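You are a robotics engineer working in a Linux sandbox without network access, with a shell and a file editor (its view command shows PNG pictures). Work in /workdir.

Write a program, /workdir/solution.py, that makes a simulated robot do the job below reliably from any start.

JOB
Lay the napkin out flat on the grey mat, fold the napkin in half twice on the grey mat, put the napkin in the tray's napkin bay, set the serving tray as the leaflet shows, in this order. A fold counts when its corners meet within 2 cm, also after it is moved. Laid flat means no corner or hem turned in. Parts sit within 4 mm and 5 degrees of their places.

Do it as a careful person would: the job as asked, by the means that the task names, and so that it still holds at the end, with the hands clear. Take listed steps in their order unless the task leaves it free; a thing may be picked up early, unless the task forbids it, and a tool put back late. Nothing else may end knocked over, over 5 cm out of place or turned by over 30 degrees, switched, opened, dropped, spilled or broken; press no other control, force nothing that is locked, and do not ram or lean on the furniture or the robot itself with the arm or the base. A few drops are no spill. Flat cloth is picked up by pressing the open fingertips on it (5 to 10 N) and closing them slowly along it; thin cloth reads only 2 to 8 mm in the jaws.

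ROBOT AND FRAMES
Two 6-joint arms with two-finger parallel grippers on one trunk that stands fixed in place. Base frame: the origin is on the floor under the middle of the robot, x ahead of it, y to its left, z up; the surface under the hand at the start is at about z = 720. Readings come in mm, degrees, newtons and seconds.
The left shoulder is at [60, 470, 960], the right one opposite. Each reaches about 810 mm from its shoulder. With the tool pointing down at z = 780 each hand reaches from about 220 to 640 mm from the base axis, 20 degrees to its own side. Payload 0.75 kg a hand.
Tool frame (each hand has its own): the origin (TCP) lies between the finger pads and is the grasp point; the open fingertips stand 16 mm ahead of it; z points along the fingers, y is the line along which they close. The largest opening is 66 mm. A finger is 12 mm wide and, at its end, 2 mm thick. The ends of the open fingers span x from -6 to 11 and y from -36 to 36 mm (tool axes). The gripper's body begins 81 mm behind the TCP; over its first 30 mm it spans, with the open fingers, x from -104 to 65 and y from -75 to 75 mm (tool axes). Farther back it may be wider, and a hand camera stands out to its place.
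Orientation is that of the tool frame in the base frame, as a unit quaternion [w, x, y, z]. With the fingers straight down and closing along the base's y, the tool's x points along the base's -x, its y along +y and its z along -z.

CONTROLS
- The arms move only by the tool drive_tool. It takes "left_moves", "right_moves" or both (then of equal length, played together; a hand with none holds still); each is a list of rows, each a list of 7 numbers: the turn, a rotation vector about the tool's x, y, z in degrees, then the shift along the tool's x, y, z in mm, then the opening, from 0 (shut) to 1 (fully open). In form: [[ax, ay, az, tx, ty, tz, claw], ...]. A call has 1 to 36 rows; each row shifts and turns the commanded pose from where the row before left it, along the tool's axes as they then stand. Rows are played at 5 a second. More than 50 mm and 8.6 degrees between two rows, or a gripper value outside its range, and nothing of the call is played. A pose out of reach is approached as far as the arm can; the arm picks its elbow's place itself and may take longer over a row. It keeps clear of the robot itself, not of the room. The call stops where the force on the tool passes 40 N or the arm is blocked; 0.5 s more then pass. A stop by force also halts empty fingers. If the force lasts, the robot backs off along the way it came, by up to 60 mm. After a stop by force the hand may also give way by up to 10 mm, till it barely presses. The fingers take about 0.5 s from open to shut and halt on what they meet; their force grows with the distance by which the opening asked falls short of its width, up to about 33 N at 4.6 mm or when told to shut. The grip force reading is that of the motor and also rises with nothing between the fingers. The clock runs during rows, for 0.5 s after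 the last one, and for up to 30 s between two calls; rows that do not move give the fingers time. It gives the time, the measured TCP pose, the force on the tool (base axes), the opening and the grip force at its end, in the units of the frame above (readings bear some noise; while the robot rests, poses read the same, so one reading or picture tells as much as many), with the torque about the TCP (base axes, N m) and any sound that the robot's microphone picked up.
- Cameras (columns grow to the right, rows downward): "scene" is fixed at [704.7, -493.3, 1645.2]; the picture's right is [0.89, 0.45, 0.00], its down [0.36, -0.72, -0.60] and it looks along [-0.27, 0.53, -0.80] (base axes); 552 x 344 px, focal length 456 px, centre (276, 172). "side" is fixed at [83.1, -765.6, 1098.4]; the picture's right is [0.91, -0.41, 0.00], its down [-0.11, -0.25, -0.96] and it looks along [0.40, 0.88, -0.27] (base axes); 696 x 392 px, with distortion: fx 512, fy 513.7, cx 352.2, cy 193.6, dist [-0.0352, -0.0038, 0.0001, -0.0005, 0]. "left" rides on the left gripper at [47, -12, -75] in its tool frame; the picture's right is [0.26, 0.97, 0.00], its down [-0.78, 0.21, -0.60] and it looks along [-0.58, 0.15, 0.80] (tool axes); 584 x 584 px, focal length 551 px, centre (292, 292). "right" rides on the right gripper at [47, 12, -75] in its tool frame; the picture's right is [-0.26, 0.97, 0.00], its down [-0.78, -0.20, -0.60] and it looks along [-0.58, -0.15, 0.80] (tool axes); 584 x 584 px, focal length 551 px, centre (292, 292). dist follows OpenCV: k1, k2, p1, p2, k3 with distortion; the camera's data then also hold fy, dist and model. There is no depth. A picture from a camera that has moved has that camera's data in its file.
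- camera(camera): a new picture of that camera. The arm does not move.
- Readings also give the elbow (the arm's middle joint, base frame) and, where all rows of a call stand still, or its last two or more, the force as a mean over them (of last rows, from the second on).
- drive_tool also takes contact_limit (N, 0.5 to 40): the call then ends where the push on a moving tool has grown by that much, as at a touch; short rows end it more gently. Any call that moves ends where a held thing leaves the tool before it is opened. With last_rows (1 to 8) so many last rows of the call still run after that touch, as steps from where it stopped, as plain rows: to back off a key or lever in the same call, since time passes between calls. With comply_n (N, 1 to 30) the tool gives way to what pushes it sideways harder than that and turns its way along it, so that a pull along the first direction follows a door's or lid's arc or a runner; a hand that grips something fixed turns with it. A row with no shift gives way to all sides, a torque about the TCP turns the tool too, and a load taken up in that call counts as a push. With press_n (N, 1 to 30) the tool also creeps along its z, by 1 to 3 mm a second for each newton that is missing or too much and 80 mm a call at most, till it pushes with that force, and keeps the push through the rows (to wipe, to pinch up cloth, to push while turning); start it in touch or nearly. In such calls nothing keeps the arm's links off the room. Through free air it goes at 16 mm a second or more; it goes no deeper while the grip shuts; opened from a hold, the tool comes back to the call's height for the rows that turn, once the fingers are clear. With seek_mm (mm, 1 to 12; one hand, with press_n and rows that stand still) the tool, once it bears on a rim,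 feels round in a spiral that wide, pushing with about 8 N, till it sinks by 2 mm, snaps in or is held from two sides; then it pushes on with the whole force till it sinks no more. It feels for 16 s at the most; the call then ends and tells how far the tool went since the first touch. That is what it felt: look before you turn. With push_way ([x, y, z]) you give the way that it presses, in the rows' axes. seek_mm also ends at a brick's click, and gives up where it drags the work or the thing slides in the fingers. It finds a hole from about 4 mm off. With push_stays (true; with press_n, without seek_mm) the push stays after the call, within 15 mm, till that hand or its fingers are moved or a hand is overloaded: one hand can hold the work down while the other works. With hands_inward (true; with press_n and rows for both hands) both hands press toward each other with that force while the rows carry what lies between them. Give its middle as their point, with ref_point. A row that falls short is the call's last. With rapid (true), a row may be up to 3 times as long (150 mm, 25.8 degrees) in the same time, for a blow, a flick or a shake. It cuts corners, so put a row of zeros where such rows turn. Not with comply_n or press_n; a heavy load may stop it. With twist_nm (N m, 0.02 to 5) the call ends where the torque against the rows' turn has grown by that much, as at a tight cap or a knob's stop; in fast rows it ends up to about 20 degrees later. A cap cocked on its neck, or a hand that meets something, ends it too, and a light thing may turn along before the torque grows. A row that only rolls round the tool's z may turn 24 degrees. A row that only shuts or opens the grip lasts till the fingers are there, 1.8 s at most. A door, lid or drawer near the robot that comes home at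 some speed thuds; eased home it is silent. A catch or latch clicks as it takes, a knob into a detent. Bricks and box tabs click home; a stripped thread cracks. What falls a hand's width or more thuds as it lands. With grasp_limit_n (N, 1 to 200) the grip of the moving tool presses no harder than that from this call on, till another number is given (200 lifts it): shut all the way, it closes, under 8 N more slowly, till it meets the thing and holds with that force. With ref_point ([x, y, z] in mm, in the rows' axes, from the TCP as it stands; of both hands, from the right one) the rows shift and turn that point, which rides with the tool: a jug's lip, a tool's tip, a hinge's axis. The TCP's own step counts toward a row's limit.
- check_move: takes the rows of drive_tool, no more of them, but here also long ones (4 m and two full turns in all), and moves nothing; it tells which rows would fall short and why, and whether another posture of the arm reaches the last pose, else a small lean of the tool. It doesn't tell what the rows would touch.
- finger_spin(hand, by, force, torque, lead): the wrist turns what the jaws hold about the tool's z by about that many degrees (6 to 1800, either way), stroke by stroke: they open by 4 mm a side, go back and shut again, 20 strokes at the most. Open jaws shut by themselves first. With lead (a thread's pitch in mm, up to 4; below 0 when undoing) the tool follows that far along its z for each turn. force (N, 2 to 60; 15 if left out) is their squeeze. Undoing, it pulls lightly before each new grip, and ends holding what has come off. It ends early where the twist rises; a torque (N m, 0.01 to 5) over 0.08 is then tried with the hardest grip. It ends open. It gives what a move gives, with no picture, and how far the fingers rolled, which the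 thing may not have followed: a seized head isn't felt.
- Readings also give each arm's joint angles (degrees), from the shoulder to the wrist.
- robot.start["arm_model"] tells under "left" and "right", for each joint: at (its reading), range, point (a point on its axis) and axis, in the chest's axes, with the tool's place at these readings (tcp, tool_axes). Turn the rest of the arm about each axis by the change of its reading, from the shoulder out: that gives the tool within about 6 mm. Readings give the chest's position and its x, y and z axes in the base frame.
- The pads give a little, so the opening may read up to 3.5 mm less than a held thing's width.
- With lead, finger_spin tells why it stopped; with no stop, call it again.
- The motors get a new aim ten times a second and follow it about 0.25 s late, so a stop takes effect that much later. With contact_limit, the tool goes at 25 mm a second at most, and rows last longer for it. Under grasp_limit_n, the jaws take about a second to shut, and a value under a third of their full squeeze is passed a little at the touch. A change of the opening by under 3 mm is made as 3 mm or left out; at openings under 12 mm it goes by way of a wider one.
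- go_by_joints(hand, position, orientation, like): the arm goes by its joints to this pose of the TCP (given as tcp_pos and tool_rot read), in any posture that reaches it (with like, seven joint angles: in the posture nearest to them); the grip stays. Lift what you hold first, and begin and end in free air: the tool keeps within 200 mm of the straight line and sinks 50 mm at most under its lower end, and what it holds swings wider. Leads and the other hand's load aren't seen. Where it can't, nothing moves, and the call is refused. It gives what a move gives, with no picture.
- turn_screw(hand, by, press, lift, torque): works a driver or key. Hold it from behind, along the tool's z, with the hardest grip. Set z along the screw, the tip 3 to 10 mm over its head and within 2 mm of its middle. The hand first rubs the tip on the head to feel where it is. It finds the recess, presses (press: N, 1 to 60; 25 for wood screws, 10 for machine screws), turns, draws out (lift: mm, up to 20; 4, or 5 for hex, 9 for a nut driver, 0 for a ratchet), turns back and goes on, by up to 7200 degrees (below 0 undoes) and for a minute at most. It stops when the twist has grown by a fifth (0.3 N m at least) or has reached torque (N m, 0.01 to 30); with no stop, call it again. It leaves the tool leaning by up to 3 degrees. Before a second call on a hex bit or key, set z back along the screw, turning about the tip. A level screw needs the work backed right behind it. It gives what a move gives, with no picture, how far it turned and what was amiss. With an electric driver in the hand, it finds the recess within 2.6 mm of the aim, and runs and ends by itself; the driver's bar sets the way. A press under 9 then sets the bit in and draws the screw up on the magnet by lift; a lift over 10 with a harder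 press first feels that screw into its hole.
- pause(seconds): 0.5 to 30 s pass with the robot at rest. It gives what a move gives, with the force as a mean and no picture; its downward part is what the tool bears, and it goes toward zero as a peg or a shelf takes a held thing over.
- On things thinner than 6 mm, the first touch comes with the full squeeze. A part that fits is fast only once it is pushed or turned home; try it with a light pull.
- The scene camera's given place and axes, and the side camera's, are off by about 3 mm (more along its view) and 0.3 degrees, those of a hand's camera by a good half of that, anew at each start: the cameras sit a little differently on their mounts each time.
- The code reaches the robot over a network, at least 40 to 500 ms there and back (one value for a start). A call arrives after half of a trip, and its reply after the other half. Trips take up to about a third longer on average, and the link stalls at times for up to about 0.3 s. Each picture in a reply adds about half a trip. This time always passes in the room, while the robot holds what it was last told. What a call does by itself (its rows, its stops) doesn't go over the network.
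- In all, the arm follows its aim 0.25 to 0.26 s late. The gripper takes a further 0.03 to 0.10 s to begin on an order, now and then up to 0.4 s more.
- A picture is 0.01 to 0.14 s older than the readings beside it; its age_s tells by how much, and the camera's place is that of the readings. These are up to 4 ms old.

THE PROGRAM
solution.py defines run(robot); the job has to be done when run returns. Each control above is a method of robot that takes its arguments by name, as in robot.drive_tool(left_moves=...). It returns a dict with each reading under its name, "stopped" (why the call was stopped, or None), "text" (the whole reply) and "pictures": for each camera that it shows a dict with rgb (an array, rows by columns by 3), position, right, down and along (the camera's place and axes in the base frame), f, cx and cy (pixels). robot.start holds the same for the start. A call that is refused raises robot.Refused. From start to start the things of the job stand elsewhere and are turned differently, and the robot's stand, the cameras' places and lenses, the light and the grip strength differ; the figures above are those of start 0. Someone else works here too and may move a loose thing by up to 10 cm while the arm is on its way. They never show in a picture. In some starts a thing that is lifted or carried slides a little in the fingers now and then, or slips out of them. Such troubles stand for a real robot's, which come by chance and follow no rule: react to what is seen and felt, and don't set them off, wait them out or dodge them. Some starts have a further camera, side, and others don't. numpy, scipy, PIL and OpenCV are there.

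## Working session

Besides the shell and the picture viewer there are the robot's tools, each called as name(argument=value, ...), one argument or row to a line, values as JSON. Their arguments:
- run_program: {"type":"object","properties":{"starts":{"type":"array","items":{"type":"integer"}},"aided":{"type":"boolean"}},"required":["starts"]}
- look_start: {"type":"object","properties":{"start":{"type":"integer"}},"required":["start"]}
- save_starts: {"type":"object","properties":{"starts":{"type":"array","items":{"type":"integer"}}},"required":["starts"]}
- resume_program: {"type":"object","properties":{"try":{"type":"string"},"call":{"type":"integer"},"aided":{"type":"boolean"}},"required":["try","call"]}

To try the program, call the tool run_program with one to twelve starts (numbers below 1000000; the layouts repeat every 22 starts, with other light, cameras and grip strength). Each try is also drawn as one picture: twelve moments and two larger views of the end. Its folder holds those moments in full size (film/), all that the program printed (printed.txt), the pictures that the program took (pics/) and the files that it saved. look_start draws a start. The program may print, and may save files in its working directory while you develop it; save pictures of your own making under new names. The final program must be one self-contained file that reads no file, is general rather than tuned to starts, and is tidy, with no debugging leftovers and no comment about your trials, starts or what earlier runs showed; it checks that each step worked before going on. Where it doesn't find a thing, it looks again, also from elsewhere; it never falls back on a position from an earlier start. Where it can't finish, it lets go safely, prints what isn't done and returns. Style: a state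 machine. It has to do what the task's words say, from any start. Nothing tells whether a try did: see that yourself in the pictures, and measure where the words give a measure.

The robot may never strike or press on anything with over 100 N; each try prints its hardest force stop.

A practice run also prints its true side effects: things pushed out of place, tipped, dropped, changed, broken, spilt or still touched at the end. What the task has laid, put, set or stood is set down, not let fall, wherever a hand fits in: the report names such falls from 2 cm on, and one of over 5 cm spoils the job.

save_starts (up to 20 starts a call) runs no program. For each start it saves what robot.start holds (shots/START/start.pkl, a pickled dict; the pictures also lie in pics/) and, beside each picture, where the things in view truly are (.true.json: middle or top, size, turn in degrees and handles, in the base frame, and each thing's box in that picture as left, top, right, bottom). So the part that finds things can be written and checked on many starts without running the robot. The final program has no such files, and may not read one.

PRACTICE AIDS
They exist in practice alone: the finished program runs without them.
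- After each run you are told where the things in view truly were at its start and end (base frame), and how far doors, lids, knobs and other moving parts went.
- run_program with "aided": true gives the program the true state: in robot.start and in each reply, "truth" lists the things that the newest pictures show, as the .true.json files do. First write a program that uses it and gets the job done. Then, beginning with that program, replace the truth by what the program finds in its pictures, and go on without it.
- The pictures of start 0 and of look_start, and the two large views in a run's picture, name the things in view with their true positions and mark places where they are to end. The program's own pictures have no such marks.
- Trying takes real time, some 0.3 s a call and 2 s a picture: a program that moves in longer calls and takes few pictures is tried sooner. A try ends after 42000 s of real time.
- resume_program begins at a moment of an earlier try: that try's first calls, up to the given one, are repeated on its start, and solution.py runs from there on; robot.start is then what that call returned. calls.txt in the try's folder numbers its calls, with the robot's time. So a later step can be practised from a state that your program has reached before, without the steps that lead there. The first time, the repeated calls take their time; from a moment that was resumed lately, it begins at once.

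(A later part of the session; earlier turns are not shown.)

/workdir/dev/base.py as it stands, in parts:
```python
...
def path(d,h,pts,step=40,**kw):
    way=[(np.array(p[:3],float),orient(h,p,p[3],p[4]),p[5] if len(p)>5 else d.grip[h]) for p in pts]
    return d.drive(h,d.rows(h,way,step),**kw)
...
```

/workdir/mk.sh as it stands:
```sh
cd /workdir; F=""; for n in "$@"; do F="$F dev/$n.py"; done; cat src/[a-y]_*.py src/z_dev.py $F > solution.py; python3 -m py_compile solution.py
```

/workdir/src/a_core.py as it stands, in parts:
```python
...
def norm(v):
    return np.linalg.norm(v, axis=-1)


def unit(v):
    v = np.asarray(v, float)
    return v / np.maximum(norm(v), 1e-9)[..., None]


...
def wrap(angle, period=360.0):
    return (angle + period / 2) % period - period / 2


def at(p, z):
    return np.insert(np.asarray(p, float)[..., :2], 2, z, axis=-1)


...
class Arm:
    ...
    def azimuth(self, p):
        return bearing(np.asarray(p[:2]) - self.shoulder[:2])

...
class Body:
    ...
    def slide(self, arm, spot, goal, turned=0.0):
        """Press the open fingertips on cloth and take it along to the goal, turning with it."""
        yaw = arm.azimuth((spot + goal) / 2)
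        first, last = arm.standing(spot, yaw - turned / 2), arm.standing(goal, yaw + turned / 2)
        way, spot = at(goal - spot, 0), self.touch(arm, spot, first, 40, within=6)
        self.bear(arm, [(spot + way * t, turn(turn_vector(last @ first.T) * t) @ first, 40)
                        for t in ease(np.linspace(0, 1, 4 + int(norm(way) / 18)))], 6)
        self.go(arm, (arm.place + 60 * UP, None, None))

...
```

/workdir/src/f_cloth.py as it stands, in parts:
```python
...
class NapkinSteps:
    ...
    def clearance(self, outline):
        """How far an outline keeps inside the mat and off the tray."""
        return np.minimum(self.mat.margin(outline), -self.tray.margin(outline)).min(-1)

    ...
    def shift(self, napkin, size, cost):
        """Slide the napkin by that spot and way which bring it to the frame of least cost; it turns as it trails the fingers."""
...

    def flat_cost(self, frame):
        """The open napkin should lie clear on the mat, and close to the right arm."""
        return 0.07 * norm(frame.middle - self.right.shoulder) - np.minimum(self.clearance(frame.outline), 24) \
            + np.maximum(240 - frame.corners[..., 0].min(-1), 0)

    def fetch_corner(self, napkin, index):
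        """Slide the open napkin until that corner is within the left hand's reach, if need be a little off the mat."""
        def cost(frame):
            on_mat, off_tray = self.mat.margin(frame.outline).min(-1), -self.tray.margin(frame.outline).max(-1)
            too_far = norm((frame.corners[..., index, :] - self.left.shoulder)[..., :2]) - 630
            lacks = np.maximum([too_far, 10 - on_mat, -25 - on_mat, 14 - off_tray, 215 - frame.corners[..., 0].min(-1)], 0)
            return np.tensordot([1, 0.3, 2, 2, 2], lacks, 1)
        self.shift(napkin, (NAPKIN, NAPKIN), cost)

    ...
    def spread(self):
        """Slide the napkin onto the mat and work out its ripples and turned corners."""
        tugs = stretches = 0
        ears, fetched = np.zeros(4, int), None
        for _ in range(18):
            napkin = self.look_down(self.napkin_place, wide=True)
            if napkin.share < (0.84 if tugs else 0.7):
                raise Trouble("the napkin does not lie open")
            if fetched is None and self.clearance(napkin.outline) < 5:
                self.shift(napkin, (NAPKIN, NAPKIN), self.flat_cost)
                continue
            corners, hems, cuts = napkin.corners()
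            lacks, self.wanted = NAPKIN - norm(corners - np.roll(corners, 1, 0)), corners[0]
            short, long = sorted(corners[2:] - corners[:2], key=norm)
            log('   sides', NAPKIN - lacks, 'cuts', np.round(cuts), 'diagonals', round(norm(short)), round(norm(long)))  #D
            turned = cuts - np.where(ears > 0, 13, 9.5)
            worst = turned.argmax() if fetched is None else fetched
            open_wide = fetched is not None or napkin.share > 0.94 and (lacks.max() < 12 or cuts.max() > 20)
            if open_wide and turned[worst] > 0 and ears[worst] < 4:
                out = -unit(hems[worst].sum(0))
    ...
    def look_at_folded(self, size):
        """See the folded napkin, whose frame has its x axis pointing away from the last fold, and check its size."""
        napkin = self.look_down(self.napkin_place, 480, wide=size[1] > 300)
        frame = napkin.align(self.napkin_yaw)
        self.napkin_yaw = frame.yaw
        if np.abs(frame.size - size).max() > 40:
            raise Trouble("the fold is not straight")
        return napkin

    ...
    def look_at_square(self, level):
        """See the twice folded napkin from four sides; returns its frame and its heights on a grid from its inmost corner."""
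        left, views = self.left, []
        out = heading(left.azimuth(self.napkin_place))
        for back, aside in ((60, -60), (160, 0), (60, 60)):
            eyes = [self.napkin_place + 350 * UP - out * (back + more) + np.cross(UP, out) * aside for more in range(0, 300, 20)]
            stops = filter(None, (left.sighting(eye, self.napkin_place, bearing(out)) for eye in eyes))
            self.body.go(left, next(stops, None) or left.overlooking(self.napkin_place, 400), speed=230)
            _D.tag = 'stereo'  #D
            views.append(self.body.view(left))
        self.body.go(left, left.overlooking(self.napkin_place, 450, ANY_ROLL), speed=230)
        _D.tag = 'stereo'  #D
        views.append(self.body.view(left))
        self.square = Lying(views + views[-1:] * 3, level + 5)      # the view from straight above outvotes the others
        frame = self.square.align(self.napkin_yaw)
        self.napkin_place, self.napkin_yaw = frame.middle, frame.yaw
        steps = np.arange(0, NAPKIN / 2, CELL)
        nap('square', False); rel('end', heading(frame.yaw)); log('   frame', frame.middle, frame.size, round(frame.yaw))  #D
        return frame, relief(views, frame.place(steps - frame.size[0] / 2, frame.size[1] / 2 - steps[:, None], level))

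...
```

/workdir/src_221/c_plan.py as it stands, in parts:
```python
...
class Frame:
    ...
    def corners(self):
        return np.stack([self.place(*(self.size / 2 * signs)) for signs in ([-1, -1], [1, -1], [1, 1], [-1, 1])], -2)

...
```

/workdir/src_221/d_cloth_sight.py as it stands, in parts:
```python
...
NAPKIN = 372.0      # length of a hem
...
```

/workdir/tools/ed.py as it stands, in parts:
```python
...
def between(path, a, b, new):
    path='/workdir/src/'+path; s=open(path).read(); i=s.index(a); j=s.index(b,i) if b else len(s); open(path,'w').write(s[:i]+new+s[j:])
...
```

```bash
cd /workdir; awk '/== spread/{p=1} /== (mark_hem|recover|lift)/{p=0} p' runs/221_start429/log.txt | grep -E "views|shift" | head -20 | cut -c1-170; grep -E "NAP|ear [0-9]|wipe|pinch " runs/221_start421/log.txt | awk -F'[][]' '$2>90 && $2<230' | cut -c1-130 | head -40; cat tools/ears.py | head -30
```

```text
[88]    views 2 share 0.97 size [388.5 378.3] yaw -23.6 at [526.9 249.8]
[88]    shift [576. 396. 721.] [597.5 582.8 721. ] skew [12.] to [562.4 432.6 720. ] -18
[101]    views 3 share 1.0 size [375.9 388.9] yaw -20.5 at [562.2 420.6]
[101]    shift [686. 542. 721.] [693.4 560.6 721. ] skew [24.] to [572.7 436.2 720. ] -19
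[114]    views 3 share 0.99 size [374.9 390.5] yaw -21.8 at [571.5 427.8]
[114]    shift [442. 522. 721.] [424.3 531.4 721. ] skew [8.] to [554.7 438.3 720. ] -21
[127]    views 3 share 1.0 size [379.5 386.7] yaw -21.4 at [564.5 430. ]
[127]    shift [412. 318. 721.] [397.7 304.  721. ] skew [8.] to [549.3 417.3 720. ] -21
[140]    views 3 share 0.99 size [381.  382.1] yaw -19.7 at [561.5 424.7]
[140]    shift [684. 546. 721.] [692.5 564.1 721. ] skew [20.] to [572.6 440.2 720. ] -18
[155]    views 4 share 0.99 size [374.1 387.6] yaw -21.5 at [568.9 429.9]
[155]    shift [366. 336. 721.] [350. 324. 721.] skew [12.] to [551.7 420.4 720. ] -21
[168]    views 3 share 0.99 size [380.7 383.1] yaw -20.2 at [558.4 423.6]
[168]    shift [680. 544. 721.] [693.2 559.  721. ] skew [4.] to [572.1 438.1 720. ] -20
[184]    views 4 share 0.99 size [374.7 390.6] yaw -22.4 at [570.4 431.4]
[184]    shift [366. 340. 721.] [350.7 327.1 721. ] skew [16.] to [553.6 421.8 720. ] -21
[197]    views 3 share 0.99 size [376.2 387.5] yaw -21.0 at [560.6 424.4]
[197]    shift [684. 544. 721.] [692.7 562.  721. ] skew [20.] to [571.9 439.9 720. ] -20
[212]    views 4 share 0.99 size [374.5 388.8] yaw -22.2 at [569.5 429.9]
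[212]    shift [366. 336. 721.] [350. 324. 721.] skew [12.] to [552.3 420.4 720. ] -21
[97]    seen NAP [[789, 414, 721], [445, 497, 721], [318, 174, 726], [644, 96, 740]] open 0.97 top 740.0 gaps [353, 347, 335, 350,
[108]    seen NAP [[664, 609, 721], [311, 579, 721], [299, 225, 726], [634, 261, 740]] open 0.97 top 740.0 gaps [354, 354, 337, 34
[108]    ear 1 1
[113]    wipe [625.4 294.3 726.8] -65 lean 19
[119]    seen NAP [[664, 609, 721], [311, 579, 721], [299, 225, 726], [647, 257, 744]] open 0.97 top 744.0 gaps [354, 354, 349, 35
[134]    seen NAP [[689, 498, 721], [339, 454, 721], [339, 100, 727], [689, 140, 744]] open 0.98 top 744.0 gaps [352, 354, 352, 35
[134]    ear 3 1
[139]    wipe [359.1 434.6 722.4] 139 lean 5
[147]    seen NAP [[688, 498, 721], [342, 452, 721], [339, 100, 727], [689, 140, 744]] open 0.98 top 744.0 gaps [349, 352, 352, 35
[147]    ear 3 2
[153]    pinch [354.8 439.3 722.7] tips [ 3.3 -1.6 -0.1] w 0.0 F [-2.2 -0.1  9.9]
[161]    seen NAP [[681, 503, 721], [340, 452, 721], [330, 108, 723], [684, 144, 744]] open 0.96 top 744.0 gaps [344, 344, 356, 35
[161]    ear 3 3
[166]    wipe [360.7 433.8 722.6] 143 lean 5
[174]    seen NAP [[681, 503, 721], [342, 450, 721], [330, 108, 723], [684, 144, 744]] open 0.96 top 744.0 gaps [343, 342, 356, 35
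[189]    seen NAP [[737, 462, 721], [390, 410, 721], [391, 68, 721], [743, 107, 744]] open 0.96 top 744.0 gaps [350, 342, 354, 355
[202]    seen NAP [[714, 483, 721], [358, 437, 721], [371, 79, 724], [720, 125, 744]] open 0.99 top 744.0 gaps [358, 358, 352, 358
[202]    ear 0 1
[207]    wipe [403.  104.4 724.2] -131 lean 5
[217]    seen NAP [[714, 483, 721], [358, 437, 721], [376, 84, 724], [720, 125, 745]] open 0.98 top 745.0 gaps [358, 353, 347, 358
[217]    ear 3 4
[223]    pinch [372.8 423.  722.5] tips [0.1 1.1 0.2] w 2.4 F [-1.4  0.3 12.2]
[225] ear NAP [[669, 507, 721], [336, 447, 776], [347, 107, 723], [698, 149, 745]] open 0.92 top 781.0 gaps [342, 344, 354, 359, 5
"""ears.py "run:start:corner:from:to ..." cols: close-ups of a corner in the looks of spread"""
import sys;sys.path.insert(0,'/workdir/tools')
from geo import *
S=lib();ims=[];N=190
for a in sys.argv[1].split():
    r,s,k,lo,hi=map(int,a.split(':'));last=-9
    for p in pics(f'{r}:{s}'):
        n=tr(p,'napkin')
        if p['cam']=='left' and p['state']=='spread' and lo<=p['calls']<=hi and n:
            v=mkview(S,p);c=np.array(n['own_corners'][k],float);u=v.project(c);rad=55*551/np.linalg.norm(c-v.eye)
            if p['tag']=='down' and (p['calls']-last<5 or u.min()<25 or u.max()>560 or not v.free()[int(u[1]),int(u[0])]): continue
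            last=p['calls']
            im=cv2.warpAffine(p['rgb'],np.array([[N/2/rad,0,N/2-u[0]*N/2/rad],[0,N/2/rad,N/2-u[1]*N/2/rad]]),(N,N),flags=cv2.INTER_CUBIC)
            cv2.putText(im,f"{s} [{p['calls']}] {p['tag']} z{c[2]-720:.0f}",(3,N-6),0,0.42,(255,255,0),1);ims.append(im)
mont(ims,int(sys.argv[2]),'/workdir/view/m.png')
```

```bash
cd /workdir; python3 - <<'E'
import sys;sys.path.insert(0,'/workdir/tools'); from ed import *
sub(A,'''        yaw = arm.azimuth((spot + goal) / 2)
''','''        goal = goal + unit(at(goal - spot, 0)) * 8      # the soft joints stop short by so much
        yaw = arm.azimuth((spot + goal) / 2)
''')
between(F,"    def flat_cost(","    def fetch_corner(",'''    def bring_onto_mat(self, napkin, squaring):
        """Slide the open napkin clear onto the mat and close to the right arm; squaring is the cost of a degree askew."""
        def cost(frame):
            too_near, askew = 240 - frame.corners[..., 0].min(-1), np.abs(wrap(frame.yaw - self.mat.yaw, 90)) - 10
            return (0.07 * norm(frame.middle - self.right.shoulder) - np.minimum(self.clearance(frame.outline), 24)
                    + np.maximum(too_near, 0) + squaring * np.maximum(askew, 0))
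        self.shift(napkin, (NAPKIN, NAPKIN), cost)

''')
sub(F,'''                self.shift(napkin, (NAPKIN, NAPKIN), self.flat_cost)
                continue
''','''                self.bring_onto_mat(napkin, 7 if shifts >= 2 else 0)
                shifts += 1
                continue
''')
sub(F,"        tugs = stretches = 0\n","        tugs = stretches = shifts = 0\n")
sub(F,'''        self.napkin_yaw = frame.yaw
        if np.abs''','''        self.napkin_yaw, self.wanted = frame.yaw, frame.corners[2]
        if np.abs''')
sub(F,"        self.napkin_place, self.napkin_yaw = frame.middle, frame.yaw\n","        self.napkin_place, self.napkin_yaw, self.wanted = frame.middle, frame.yaw, frame.corners[1]\n")
E
grep -n "flat_cost\|look_at_folded" src/*.py; sh mk.sh main; echo '{"all":{"real":3500,"check_square":30,"check_strip":20},"queue":[]}' > plan.json; cd tools; timeout 500 python3 dry.py "[3]" '{"until":"find_parts","check_strip":99,"check_square":99,"check_bay":99}' 2>&1 | tail -8 | cut -c1-400; cd ..; cat plan.json
```

```text
src/f_cloth.py:490:    def look_at_folded(self, size):
src/f_cloth.py:509:            self.strip = self.look_at_folded((NAPKIN / 2, NAPKIN))
start 3
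    hand_over_hem body low left 742 [520.6 110.4 701.5]
    pinch_hem body low left 738 [605.4 437.6 686. ]
    fold_first body low left 713 [603.3 437.3 661.1]
    take_end body low left 740 [447.6 165.9 735.3]
    stow body low left 739 [485.9 347.9 743.5]
    time 694
{"all":{"real":3500,"check_square":30,"check_strip":20},"queue":[]}
```

```bash
cd /workdir; cat src/g_parts.py
```

```text
# --------------------------------------------------------- setting the tray

WELLS_X, WELL_DEPTH = 125.0, 14.0
ABOVE_ALL = TABLE + 175


class Part:
    """A vessel that goes into the well at that y of the tray, or a cap that goes onto a vessel."""

    def __init__(self, name, colour, shape, height, grip, plug, seat):
        self.name, self.colour, self.shape, self.height, self.seat = name, colour, shape, height, seat
        self.grip, self.width = grip        # the height at which it is held, and its width there
        self.plug, self.depth = plug        # radius and length of what goes into the seat
        self.foot, self.seated, self.pressed = None, False, not self.is_cap
        self.setter = None                  # the arm and the tool axes that set it, and how high that arm saw its seat

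    @property
    def is_cap(self):
        return isinstance(self.seat, Part)

    def is_in(self, arm):
        return arm.opening == 0 and abs(arm.width + 1.5 - self.width) < 4

    def held_at(self, foot, R):
        """The TCP that holds it, standing at foot, close to the fingertips."""
        return foot + self.grip * UP - R[:, 2] * (TIP - 6)


def all_parts():
    """The parts in the leaflet's order: the vessels, then what closes them."""
    pots = [Part(name + " pot", colour, POT, 46, (33, 44), (22, WELL_DEPTH), y)
            for name, colour, y in (("salt", "blue", 32.2), ("oregano", "green", -32.2), ("pepper", "black", -96.6))]
    cruet = Part("oil cruet", "yellow", CRUET, 95, (50, 44), (22, WELL_DEPTH), 96.6)
    lids = [Part(pot.colour + " lid", pot.colour, LID, 25, (23, 14), (16, 7.5), pot) for pot in pots]
    return [*pots, cruet, *lids, Part("yellow stopper", "yellow", STOPPER, 26, (22.5, 22.6), (6, 11.5), cruet)]


def hand_points(opening):
    """Points on the outside of the hand, in tool axes."""
    fingers = [(x * (8 + 0.15 * back), y * (opening / 2 + thick), TIP - back) for back in (0, 15, 35, 55, 75)
               for x in (-1, 1) for y in (-1, 1) for thick in (0, min(2 + 0.4 * back, 75 - opening / 2))]
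    body = [(x, y * half, z) for x, half in ((-104, 28), (-75, 28), (-45, 75), (-5, 75), (35, 75), (65, 42))
            for y in np.linspace(-1, 1, 7) for z in (-81, -111)]
    return np.array(fingers + body)


class TraySteps:
    """The states that set the tray. Each returns the next one."""

    def room(self, points, part, beyond=None, sag=0.0):
        """How far points keep from the table, the tray, the other parts, even if they sag, and a leaflet just beyond x."""
        points = points.reshape(-1, 3)
        heights = points[:, 2] - TABLE
        gaps = [heights, np.maximum(-self.tray.margin(points), heights - 20), np.maximum(-self.bay.margin(points), heights - 28)]
        if beyond is not None:
            gaps.append(max(beyond + 44, 600) + 0.25 * heights - points[:, 0])
        for other in self.parts:
            if other is not part and other.foot is not None:
                radii = np.where(points[:, 2] > other.foot[2] + 76, 12, other.shape.radius)
                gaps.append(np.maximum(norm((points - other.foot)[:, :2]) - radii, points[:, 2] - sag - other.foot[2] - other.height))
        return np.min(gaps)

    def nearest_arm(self, spot):
        return min(self.body.arms, key=lambda arm: norm(spot - arm.shoulder))

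    def park(self, arm):
        stop = arm.aim((300, 440 * arm.side, 1060), 20, opening=JAW)
        if norm(arm.place - stop[0]) > 40:
            self.travel(arm, stop)

    def travel(self, arm, stop):
        """Take the empty hand over everything to a stop."""
        p, R, _ = stop
        above = [(at(arm.place, ABOVE_ALL), None, None)] if arm.place[2] < ABOVE_ALL - 15 else []
        if p[2] < ABOVE_ALL - 15:
            above.append((at(p, ABOVE_ALL), arm.nearest_attitude(at(p, ABOVE_ALL), *arm.stance(p, R)), stop[2]))
        self.body.go(arm, *above, stop, speed=230)

    def look_closely(self, arm, spot):
        out = heading(arm.azimuth(spot))
        for distance, slant in ((distance, slant) for distance in (175, 240, 320) for slant in range(33, 66, 4)):
            stop = arm.sighting(spot + distance * (turn(np.cross(out, UP) * slant) @ UP), spot, bearing(out))
            if stop and self.room(stop[0] + hand_points(JAW) @ stop[1].T, None, spot[0]) > 12:
                self.park(self.body.other(arm))
                self.travel(arm, stop)
                _D.tag = 'inspect!'  #D
                return self.body.view(arm)
        raise Trouble(f"the {arm.name} camera cannot look at {np.round(spot)}")

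    def see_tray(self):
        """Find the tray anew; the parts that sit in it have gone along with it."""
        views, before = [], self.tray
        for arm in self.body.arms:
            self.park(self.body.other(arm))
            for x in (-60, 60):
                self.travel(arm, arm.overlooking(before.place(x, 0), 520))
                _D.tag = 'tray!'  #D
                views.append(self.body.view(arm))
        self.tray = find_tray(views)
        log('   tray', self.tray.middle - before.middle, self.tray.yaw - before.yaw)  #D
        for part in self.parts:
            if part.seated:
                part.foot = self.tray.place(*before.own(part.foot), part.foot[2])

    def find_parts(self):
        """Look over the table beside the tray for the parts that are not in it yet."""
        self.see_tray()
        for part in self.parts:
            if part.setter and not part.seated and (not part.is_cap or part.seat.seated):
                self.verify(part)
        right, views, edge = self.right, [], self.tray.middle[1] - 135
        spots = [(320, -60), (540, -40), (560, -160), (420, -220), (320, -160), (430, 20), (480, -300), (400, 300), (280, 80), (540, 150)]
        self.park(self.left)
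        for count, (x, y) in enumerate(spots, 1):
            self.travel(right, right.overlooking(np.array([x, edge + y, TABLE]), 450))
            _D.tag = 'parts!'  #D
            views.append(self.body.view(right))
            if count in (5, 7, 10):
                missing = self.place_parts(views, (TABLE, TRAY_TOP, BAY_FLOOR + 6) if count == 10 else (TABLE,))
                if not missing:
                    return "choose_way"
        raise Trouble(f"the {missing[0].name} is not seen standing anywhere")

    def place_parts(self, views, levels):
        """Give each loose part its place by the views; returns those that they do not show."""
        loose = [part for part in self.parts if not part.seated]
        taken = [part.foot for part in self.parts if part.seated]

        def allowed(points, level):
            on = self.tray.margin(points) < -8 if level == TABLE else self.tray.margin(points) > 0
            return np.all([on] + [norm((points - foot)[..., :2]) > 31 for foot in taken], 0)

        for part in sorted(loose, key=lambda part: (CRUET, LID, POT, STOPPER).index(part.shape)):
            found = [(*part.shape.agree(views, foot), score) for level in levels
                     for score, foot in find_standing(views, part.colour, part.shape, level, allowed) if score > 0.3]
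            foot, share, _ = max(found, key=lambda option: option[1] + option[2], default=(None, 0, 0))
            log('   found', part.name, [f'{f[1]:.2f}/{f[2]:.2f}' for f in found], off(part, foot))  #D
            part.foot = foot if share > 0.6 else None
            taken += [foot] if share > 0.6 else []
        return [part for part in loose if part.foot is None]

    def home(self, part):
        """Where its foot is when it sits in its place."""
        if part.is_cap:
            return part.seat.foot + (part.seat.height - part.depth) * UP
        return self.tray.place(WELLS_X, part.seat, TRAY_TOP - part.depth)

    def stances(self, arm, part, foot, push=8):
        """For each lean at which the hand can be at the part standing at foot: the cost and roll of its best way."""
        found, hand = {}, hand_points(min(part.width + 18, JAW) if foot[2] < TABLE + 4 else part.width + 9)
        for lean in range(-35, 56, 5) if norm((foot - arm.shoulder)[:2]) < 775 else ():
            for roll in sorted(range(-160, 161, 20), key=abs):
                if lean in found and found[lean][0] < 0.15 * abs(roll):
                    break
                R = facing(arm.azimuth(foot) + roll, lean)
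                p = part.held_at(foot, R)
                if arm.reaches(p, R, 1.3) and arm.reaches(p - R[:, 2] * 55, R) and arm.reaches(p - 8 * UP, R, 0.3):
                    room = self.room(np.array([p + hand @ R.T - R[:, 2] * back for back in (0, 28, 55)]), part, foot[0])
                    cost = 0.15 * abs(roll) + 2 * max(0, 12 - room) + max(0, push - arm.strength(p, R))
                    if room > 1 and (lean not in found or cost < found[lean][0]):
                        found[lean] = cost, roll
        return found

    def carrying(self, arm, part, goal, lean, rolls):
        """Feet and tool axes that carry the part upright, and as low as is safe, to above a goal; or None."""
        shares = np.linspace(0, 1, 3 + int(max(abs(rolls[1] - rolls[0]) / 20, norm(goal - part.foot) / 40)))
        hand, base = hand_points(part.width), Shape.circle(part.shape.radius, 0)[::4]
        for rise in (36, 46, 64, 86, 112, 135):
            feet = np.array([part.foot + (goal - part.foot) * share for share in shares])
            ramps = [end[2] + over - 0.6 * np.maximum(norm((feet - end)[:, :2]) - 55, 0) for end, over in ((part.foot, 28), (goal, part.depth + 32))]
            feet[:, 2] = np.maximum(TABLE + rise, np.maximum(*ramps))
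            way = [(foot, facing(arm.azimuth(foot) + rolls[0] + (rolls[1] - rolls[0]) * share, lean)) for foot, share in zip(feet, shares)]
            swept = np.linspace(feet[:-1], feet[1:], 4)[..., None, :] + base
            if self.room(swept, part, sag=12) > 13 and all(
                    arm.reaches(part.held_at(foot, R), R) and self.room(part.held_at(foot, R) + hand @ R.T, part) > 13 for foot, R in way):
                return way
        return None

    def best_move(self, part, goal, stretch=np.inf):
        """The arm and the way for it to carry the part to a goal, or None; the farther arm may stretch only that far."""
        options = []
        for arm in self.body.arms:
            first = self.stances(arm, part, part.foot)
            if first and (arm is self.nearest_arm(goal) or norm((goal - arm.shoulder)[:2]) < stretch):
                last = self.stances(arm, part, goal, 28 if goal[2] > TRAY_TOP else 8)
                if arm is self.nearest_arm(part.foot) or norm((part.foot - arm.shoulder)[:2]) < stretch:
                    options += [(first[lean][0] + last[lean][0] + 0.4 * abs(lean - 15), arm, lean, (first[lean][1], last[lean][1]))
                                for lean in first if lean in last]
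        for cost, arm, lean, rolls in sorted(options, key=lambda option: option[0]):
            way = self.carrying(arm, part, goal, lean, rolls)
            if way:
                _D.move = ('   move', part.name, arm.name, 'lean', lean, 'rolls', rolls, 'cost', round(cost), 'rise', round(way[1][0][2] - TABLE), 'to', goal, 'strength', arm.strength(part.held_at(goal, way[-1][1]), way[-1][1]))  #D
                return arm, way
        return None

    def plan_move(self, part, stretch):
        """Plan the part's move: into its place, or first to a free spot from where a hand can take it there."""
        foot, home = part.foot, self.home(part)
        self.part, self.goal, self.move = part, home, norm((foot - home)[:2]) > 40 and self.best_move(part, home, stretch)
        if self.move:
            return "aim_at_seat"
        setter, patch = self.nearest_arm(home), np.concatenate([Shape.circle(radius, 15) for radius in (12, 42)])
        spots = [np.array([x, self.tray.middle[1] + y, TABLE])
                 for x in np.arange(max(250, self.mat.middle[0] - 292), 520, 30) for y in range(-330, 331, 15)]
        spots = [spot for spot in spots if self.room(spot + patch, part) > 14 and norm(spot - foot) > 25]
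        spots.sort(key=lambda spot: max(norm(spot - setter.shoulder), 560) + max(norm(spot - self.right.shoulder), 600) + 0.15 * norm(spot - foot))
        for spot in spots[:50]:
            part.foot = spot
            onward = self.best_move(part, home, stretch)
            part.foot = foot
            self.goal, self.move = spot, onward and self.best_move(part, spot, stretch)
            if self.move:
                return "take_part"
        return None

    def choose_way(self):
        """Choose what to do next: all the vessels come first, then their caps."""
        loose = [part for part in self.parts if not part.seated]
        self.part = next((part for part in self.parts if part.seated and not part.pressed), None)
        if self.part or not loose:
            return "press_cap" if self.part else "check_tray"
        for stretch in (715, 775):
            for part in loose:
                state = part.is_cap == loose[0].is_cap and self.plan_move(part, stretch)
                if state:
                    return state
        raise Trouble(f"no hand can bring the {loose[0].name} to its place")

    def aim_at_seat(self):
        """Measure the well or the vessel that the part goes into, with the hand that will set it."""
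        part, arm = self.part, self.move[0]
        shape, foot = (part.seat.shape, part.seat.foot) if part.is_cap else (WELL, self.goal)
        found, share = shape.fit(self.look_closely(arm, foot + shape.height * UP), foot, 16)
        log('   seat', arm.name, found - foot, round(share, 2))  #D
        if share < 0.7 or abs(found[2] - foot[2]) > 13:
            if part.is_cap:
                part.seat.seated = False
            raise Trouble(f"the place for the {part.name} is not where it was")
        self.goal = self.goal + found - foot
        return "take_part"

    def take_part(self):
        body, part, (arm, way) = self.body, self.part, self.move
        R, opening = way[0][1], min(part.width + 18, JAW)
        log(*getattr(_D, 'move', ''))  #D
        self.park(body.other(arm))
        self.travel(arm, (part.held_at(part.foot, R) - R[:, 2] * 55, R, JAW))
        _D.tag = 'part!'  #D
        foot, share = part.shape.fit(body.view(arm), part.foot, 16)
        log('   part', foot - part.foot, round(share, 2), off(part, foot))  #D
        if share < 0.65 or abs(foot[2] - part.foot[2]) > 13:
            raise Trouble(f"the {part.name} is not where it was")
        part.foot, p = foot, part.held_at(foot, R)
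        body.go(arm, (p - R[:, 2] * 32, R, opening), speed=90)
        for backs in ((26, 20, 14), (9, 4, 0)):
            body.trace(arm, [(p - R[:, 2] * back, R) for back in backs])
        body.grip(arm, part.width + 6)
        body.grip(arm, 0, 2)
        p, R = arm.pose
        self.in_hand, self.upright = (foot - p) @ R * [1, 0, 1], UP @ R
        log('   grasp w', arm.width, 'in hand', (part.foot - p) @ R, 'want', (part.foot - part.held_at(part.foot, R)) @ R)  #D
        _D.tag = 'held!'; body.view(arm)  #D
        if not part.is_in(arm):
            self.release()
            raise Trouble(f"the fingers did not get the {part.name}")
        return "carry_part"

    def carry_part(self):
        """Carry the part to above its goal, and see there how it sits in the fingers."""
        body, part, (arm, way) = self.body, self.part, self.move
        feet = [at(arm.place + arm.pose[1] @ self.in_hand, way[0][0][2])] + [foot for foot, _ in way[1:-1]] + [at(self.goal, way[-1][0][2])]
        axes = [turn_between(R @ self.upright, UP) @ R for _, R in way]
        body.go(arm, *[(foot - R @ self.in_hand, R, None) for foot, R in zip(feet, axes)], speed=130)
        if not part.is_in(arm):
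            raise Trouble(f"the {part.name} slipped from the hand")
        p, R = arm.pose
        _D.tag = 'carried!'  #D
        foot, share = part.shape.fit(body.view(arm), p + R @ self.in_hand, 8)
        log('   carried fit', (foot - p) @ R - self.in_hand, round(share, 2), 'true', off(part, foot), _D.truth.get(part.name, {}).get('tilt'), 'w', arm.width)  #D
        if share > 0.62:
            self.in_hand = (at(foot, (p + R @ self.in_hand)[2]) - p if part.shape is LID else foot - p) @ R
        return "seat_part" if norm((self.goal - self.home(part))[:2]) < 25 else "stand_part"

    def entering(self, R, tilt, aside):
        """Poses that dip the lowest edge of the tilted part into its seat, slide it to the wall and right it there."""
        part, poses = self.part, []
        low = -unit(np.cross(R[:, 1], UP))
        dip, slide = part.plug * np.sin(np.radians(tilt)), tilt * part.plug / 55
        keys = np.array([(tilt, -slide, 0), (tilt, -slide, 1.5 * dip), (tilt, 0.9 * slide, 2 * dip),
                         (0, 0.7 * slide, 2.6 * dip), (0, 0.4 * slide, part.depth if tilt else 6)])
        for angle, shift, sunk in np.concatenate([np.linspace(a, b, 5)[1:] for a, b in zip(keys, keys[1:])][-4 if tilt else -1:]):
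            tilted = turn(R[:, 1] * -angle)
            edge = self.goal + aside + (part.depth - sunk) * UP + low * (part.plug + shift)
            poses.append((edge - tilted @ (low * part.plug + R @ self.in_hand), tilted @ R))
        return poses

    def release(self):
        body, arm = self.body, self.move[0]
        body.grip(arm, min(self.part.width + 9, JAW), 2)
        body.go(arm, (arm.place - arm.pose[1][:, 2] * 55, arm.pose[1], None), speed=100)

    def above_goal(self):
        arm = self.move[0]
        return (arm.place + arm.pose[1] @ self.in_hand - self.goal)[2]

    def seat_part(self):
        """Lower the part into its seat, push it home and let go."""
        body, part, (arm, way) = self.body, self.part, self.move
        R, step = turn_between(way[-1][1] @ self.upright, UP) @ way[-1][1], 2.5 if part.is_cap else 4.0
        part.setter, part.pressed = (arm, R, self.goal[2]), not part.is_cap
        for aside in ((0, 0), (0, 0), (1, 0), (-1, 0), (0, 1), (0, -1)):
            body.lower(arm, self.entering(R, 0 if part.is_cap else 10, step * np.array([*aside, 0])))
            body.push(arm, (4,))
            log('      above', round(self.above_goal(), 1))  #D
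            if not part.is_in(arm):
                raise Trouble(f"the {part.name} slipped from the hand")
            if self.above_goal() < (part.depth - 2.5 if part.is_cap else 6):
                body.push(arm, (10, 17, 24, 30) if part.is_cap else (8,), self.above_goal() - (1.5 if part.shape is LID else -1))
                part.pressed |= self.above_goal() < 2.5
                log('      left', round(self.above_goal(), 1))  #D
                if part.is_cap and self.above_goal() < -12:
                    raise Trouble(f"the {part.name} went down beside its place")
                self.release()
                return "check_part"
            body.go(arm, (arm.place + 30 * UP, arm.pose[1], None), speed=80)
        raise Trouble(f"the {part.name} does not go into its place")

    def stand_part(self):
        """Stand the part on the table."""
        body, part, (arm, way) = self.body, self.part, self.move
        R = turn_between(way[-1][1] @ self.upright, UP) @ way[-1][1]
        body.lower(arm, [(self.goal + rise * UP - R @ self.in_hand, R) for rise in (2, 0, -2)])
        body.push(arm, (3, 5))
        if self.above_goal() > 10:
            raise Trouble(f"the {part.name} does not come down to the table")
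        part.foot = at(arm.place + arm.pose[1] @ self.in_hand, self.goal[2])
        self.release()
        return "choose_way"

    def put_back(self):
        """Take the part that would not go in back to where it stood."""
        arm, way = self.move
        self.goal, self.move = self.part.foot, (arm, way[::-1])
        self.carry_part()
        self.stand_part()
        return "find_parts"

    def verify(self, part):
        """Look whether the part stands upright at its place, and note if it is down in it."""
        (arm, _, height), home = part.setter, self.home(part)
        view = self.look_closely(arm, home + part.height * UP)
        foot, share = part.shape.fit(view, at(home, height), 14)
        log('   verify', part.name, foot - home, 'proud', round(foot[2] - height, 1), round(share, 2), seat_error(part))  #D
        part.seated = share > (0.87 if part.shape is LID else 0.65) and norm((foot - home)[:2]) < 16 and foot[2] - height < 8
        part.foot = at(foot, home[2]) if part.seated else None
        return part.seated

    def check_part(self):
        if not self.verify(self.part):
            raise Trouble(f"the {self.part.name} does not sit in its place")
        return "choose_way"

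    def press_cap(self):
        """Press a cap that may stand proud down with the shut fingers."""
        body, part, arm = self.body, self.part, self.nearest_arm(self.part.foot)
        foot, share = part.shape.fit(self.look_closely(arm, part.foot + part.height * UP), part.foot, 16)
        part.pressed = True
        ways = [(cost + 0.4 * abs(lean), roll, lean) for lean, (cost, roll) in self.stances(arm, part, foot, 28).items()]
        if share < 0.65 or not ways:
            part.seated = False
            raise Trouble(f"the {part.name} cannot be pressed down")
        R = facing(arm.azimuth(foot) + min(ways)[1], min(ways)[2])
        p = foot + part.height * UP - R[:, 2] * (TIP - 2)
        self.travel(arm, (p - R[:, 2] * 45, R, 4))
        body.lower(arm, [(p + rise * UP, R) for rise in (3, 0)])
        body.push(arm, (6, 14, 22, 29))
        body.go(arm, (p - R[:, 2] * 45, R, None), speed=100)
        return "check_part"

    def check_tray(self):
        """Look once more at every cap, which shows that its vessel is in place too."""
        for cap in (part for part in self.parts if part.is_cap):
            if not self.verify(cap):
                raise Trouble(f"the {cap.name} is no longer in its place")
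        return "finish"
```

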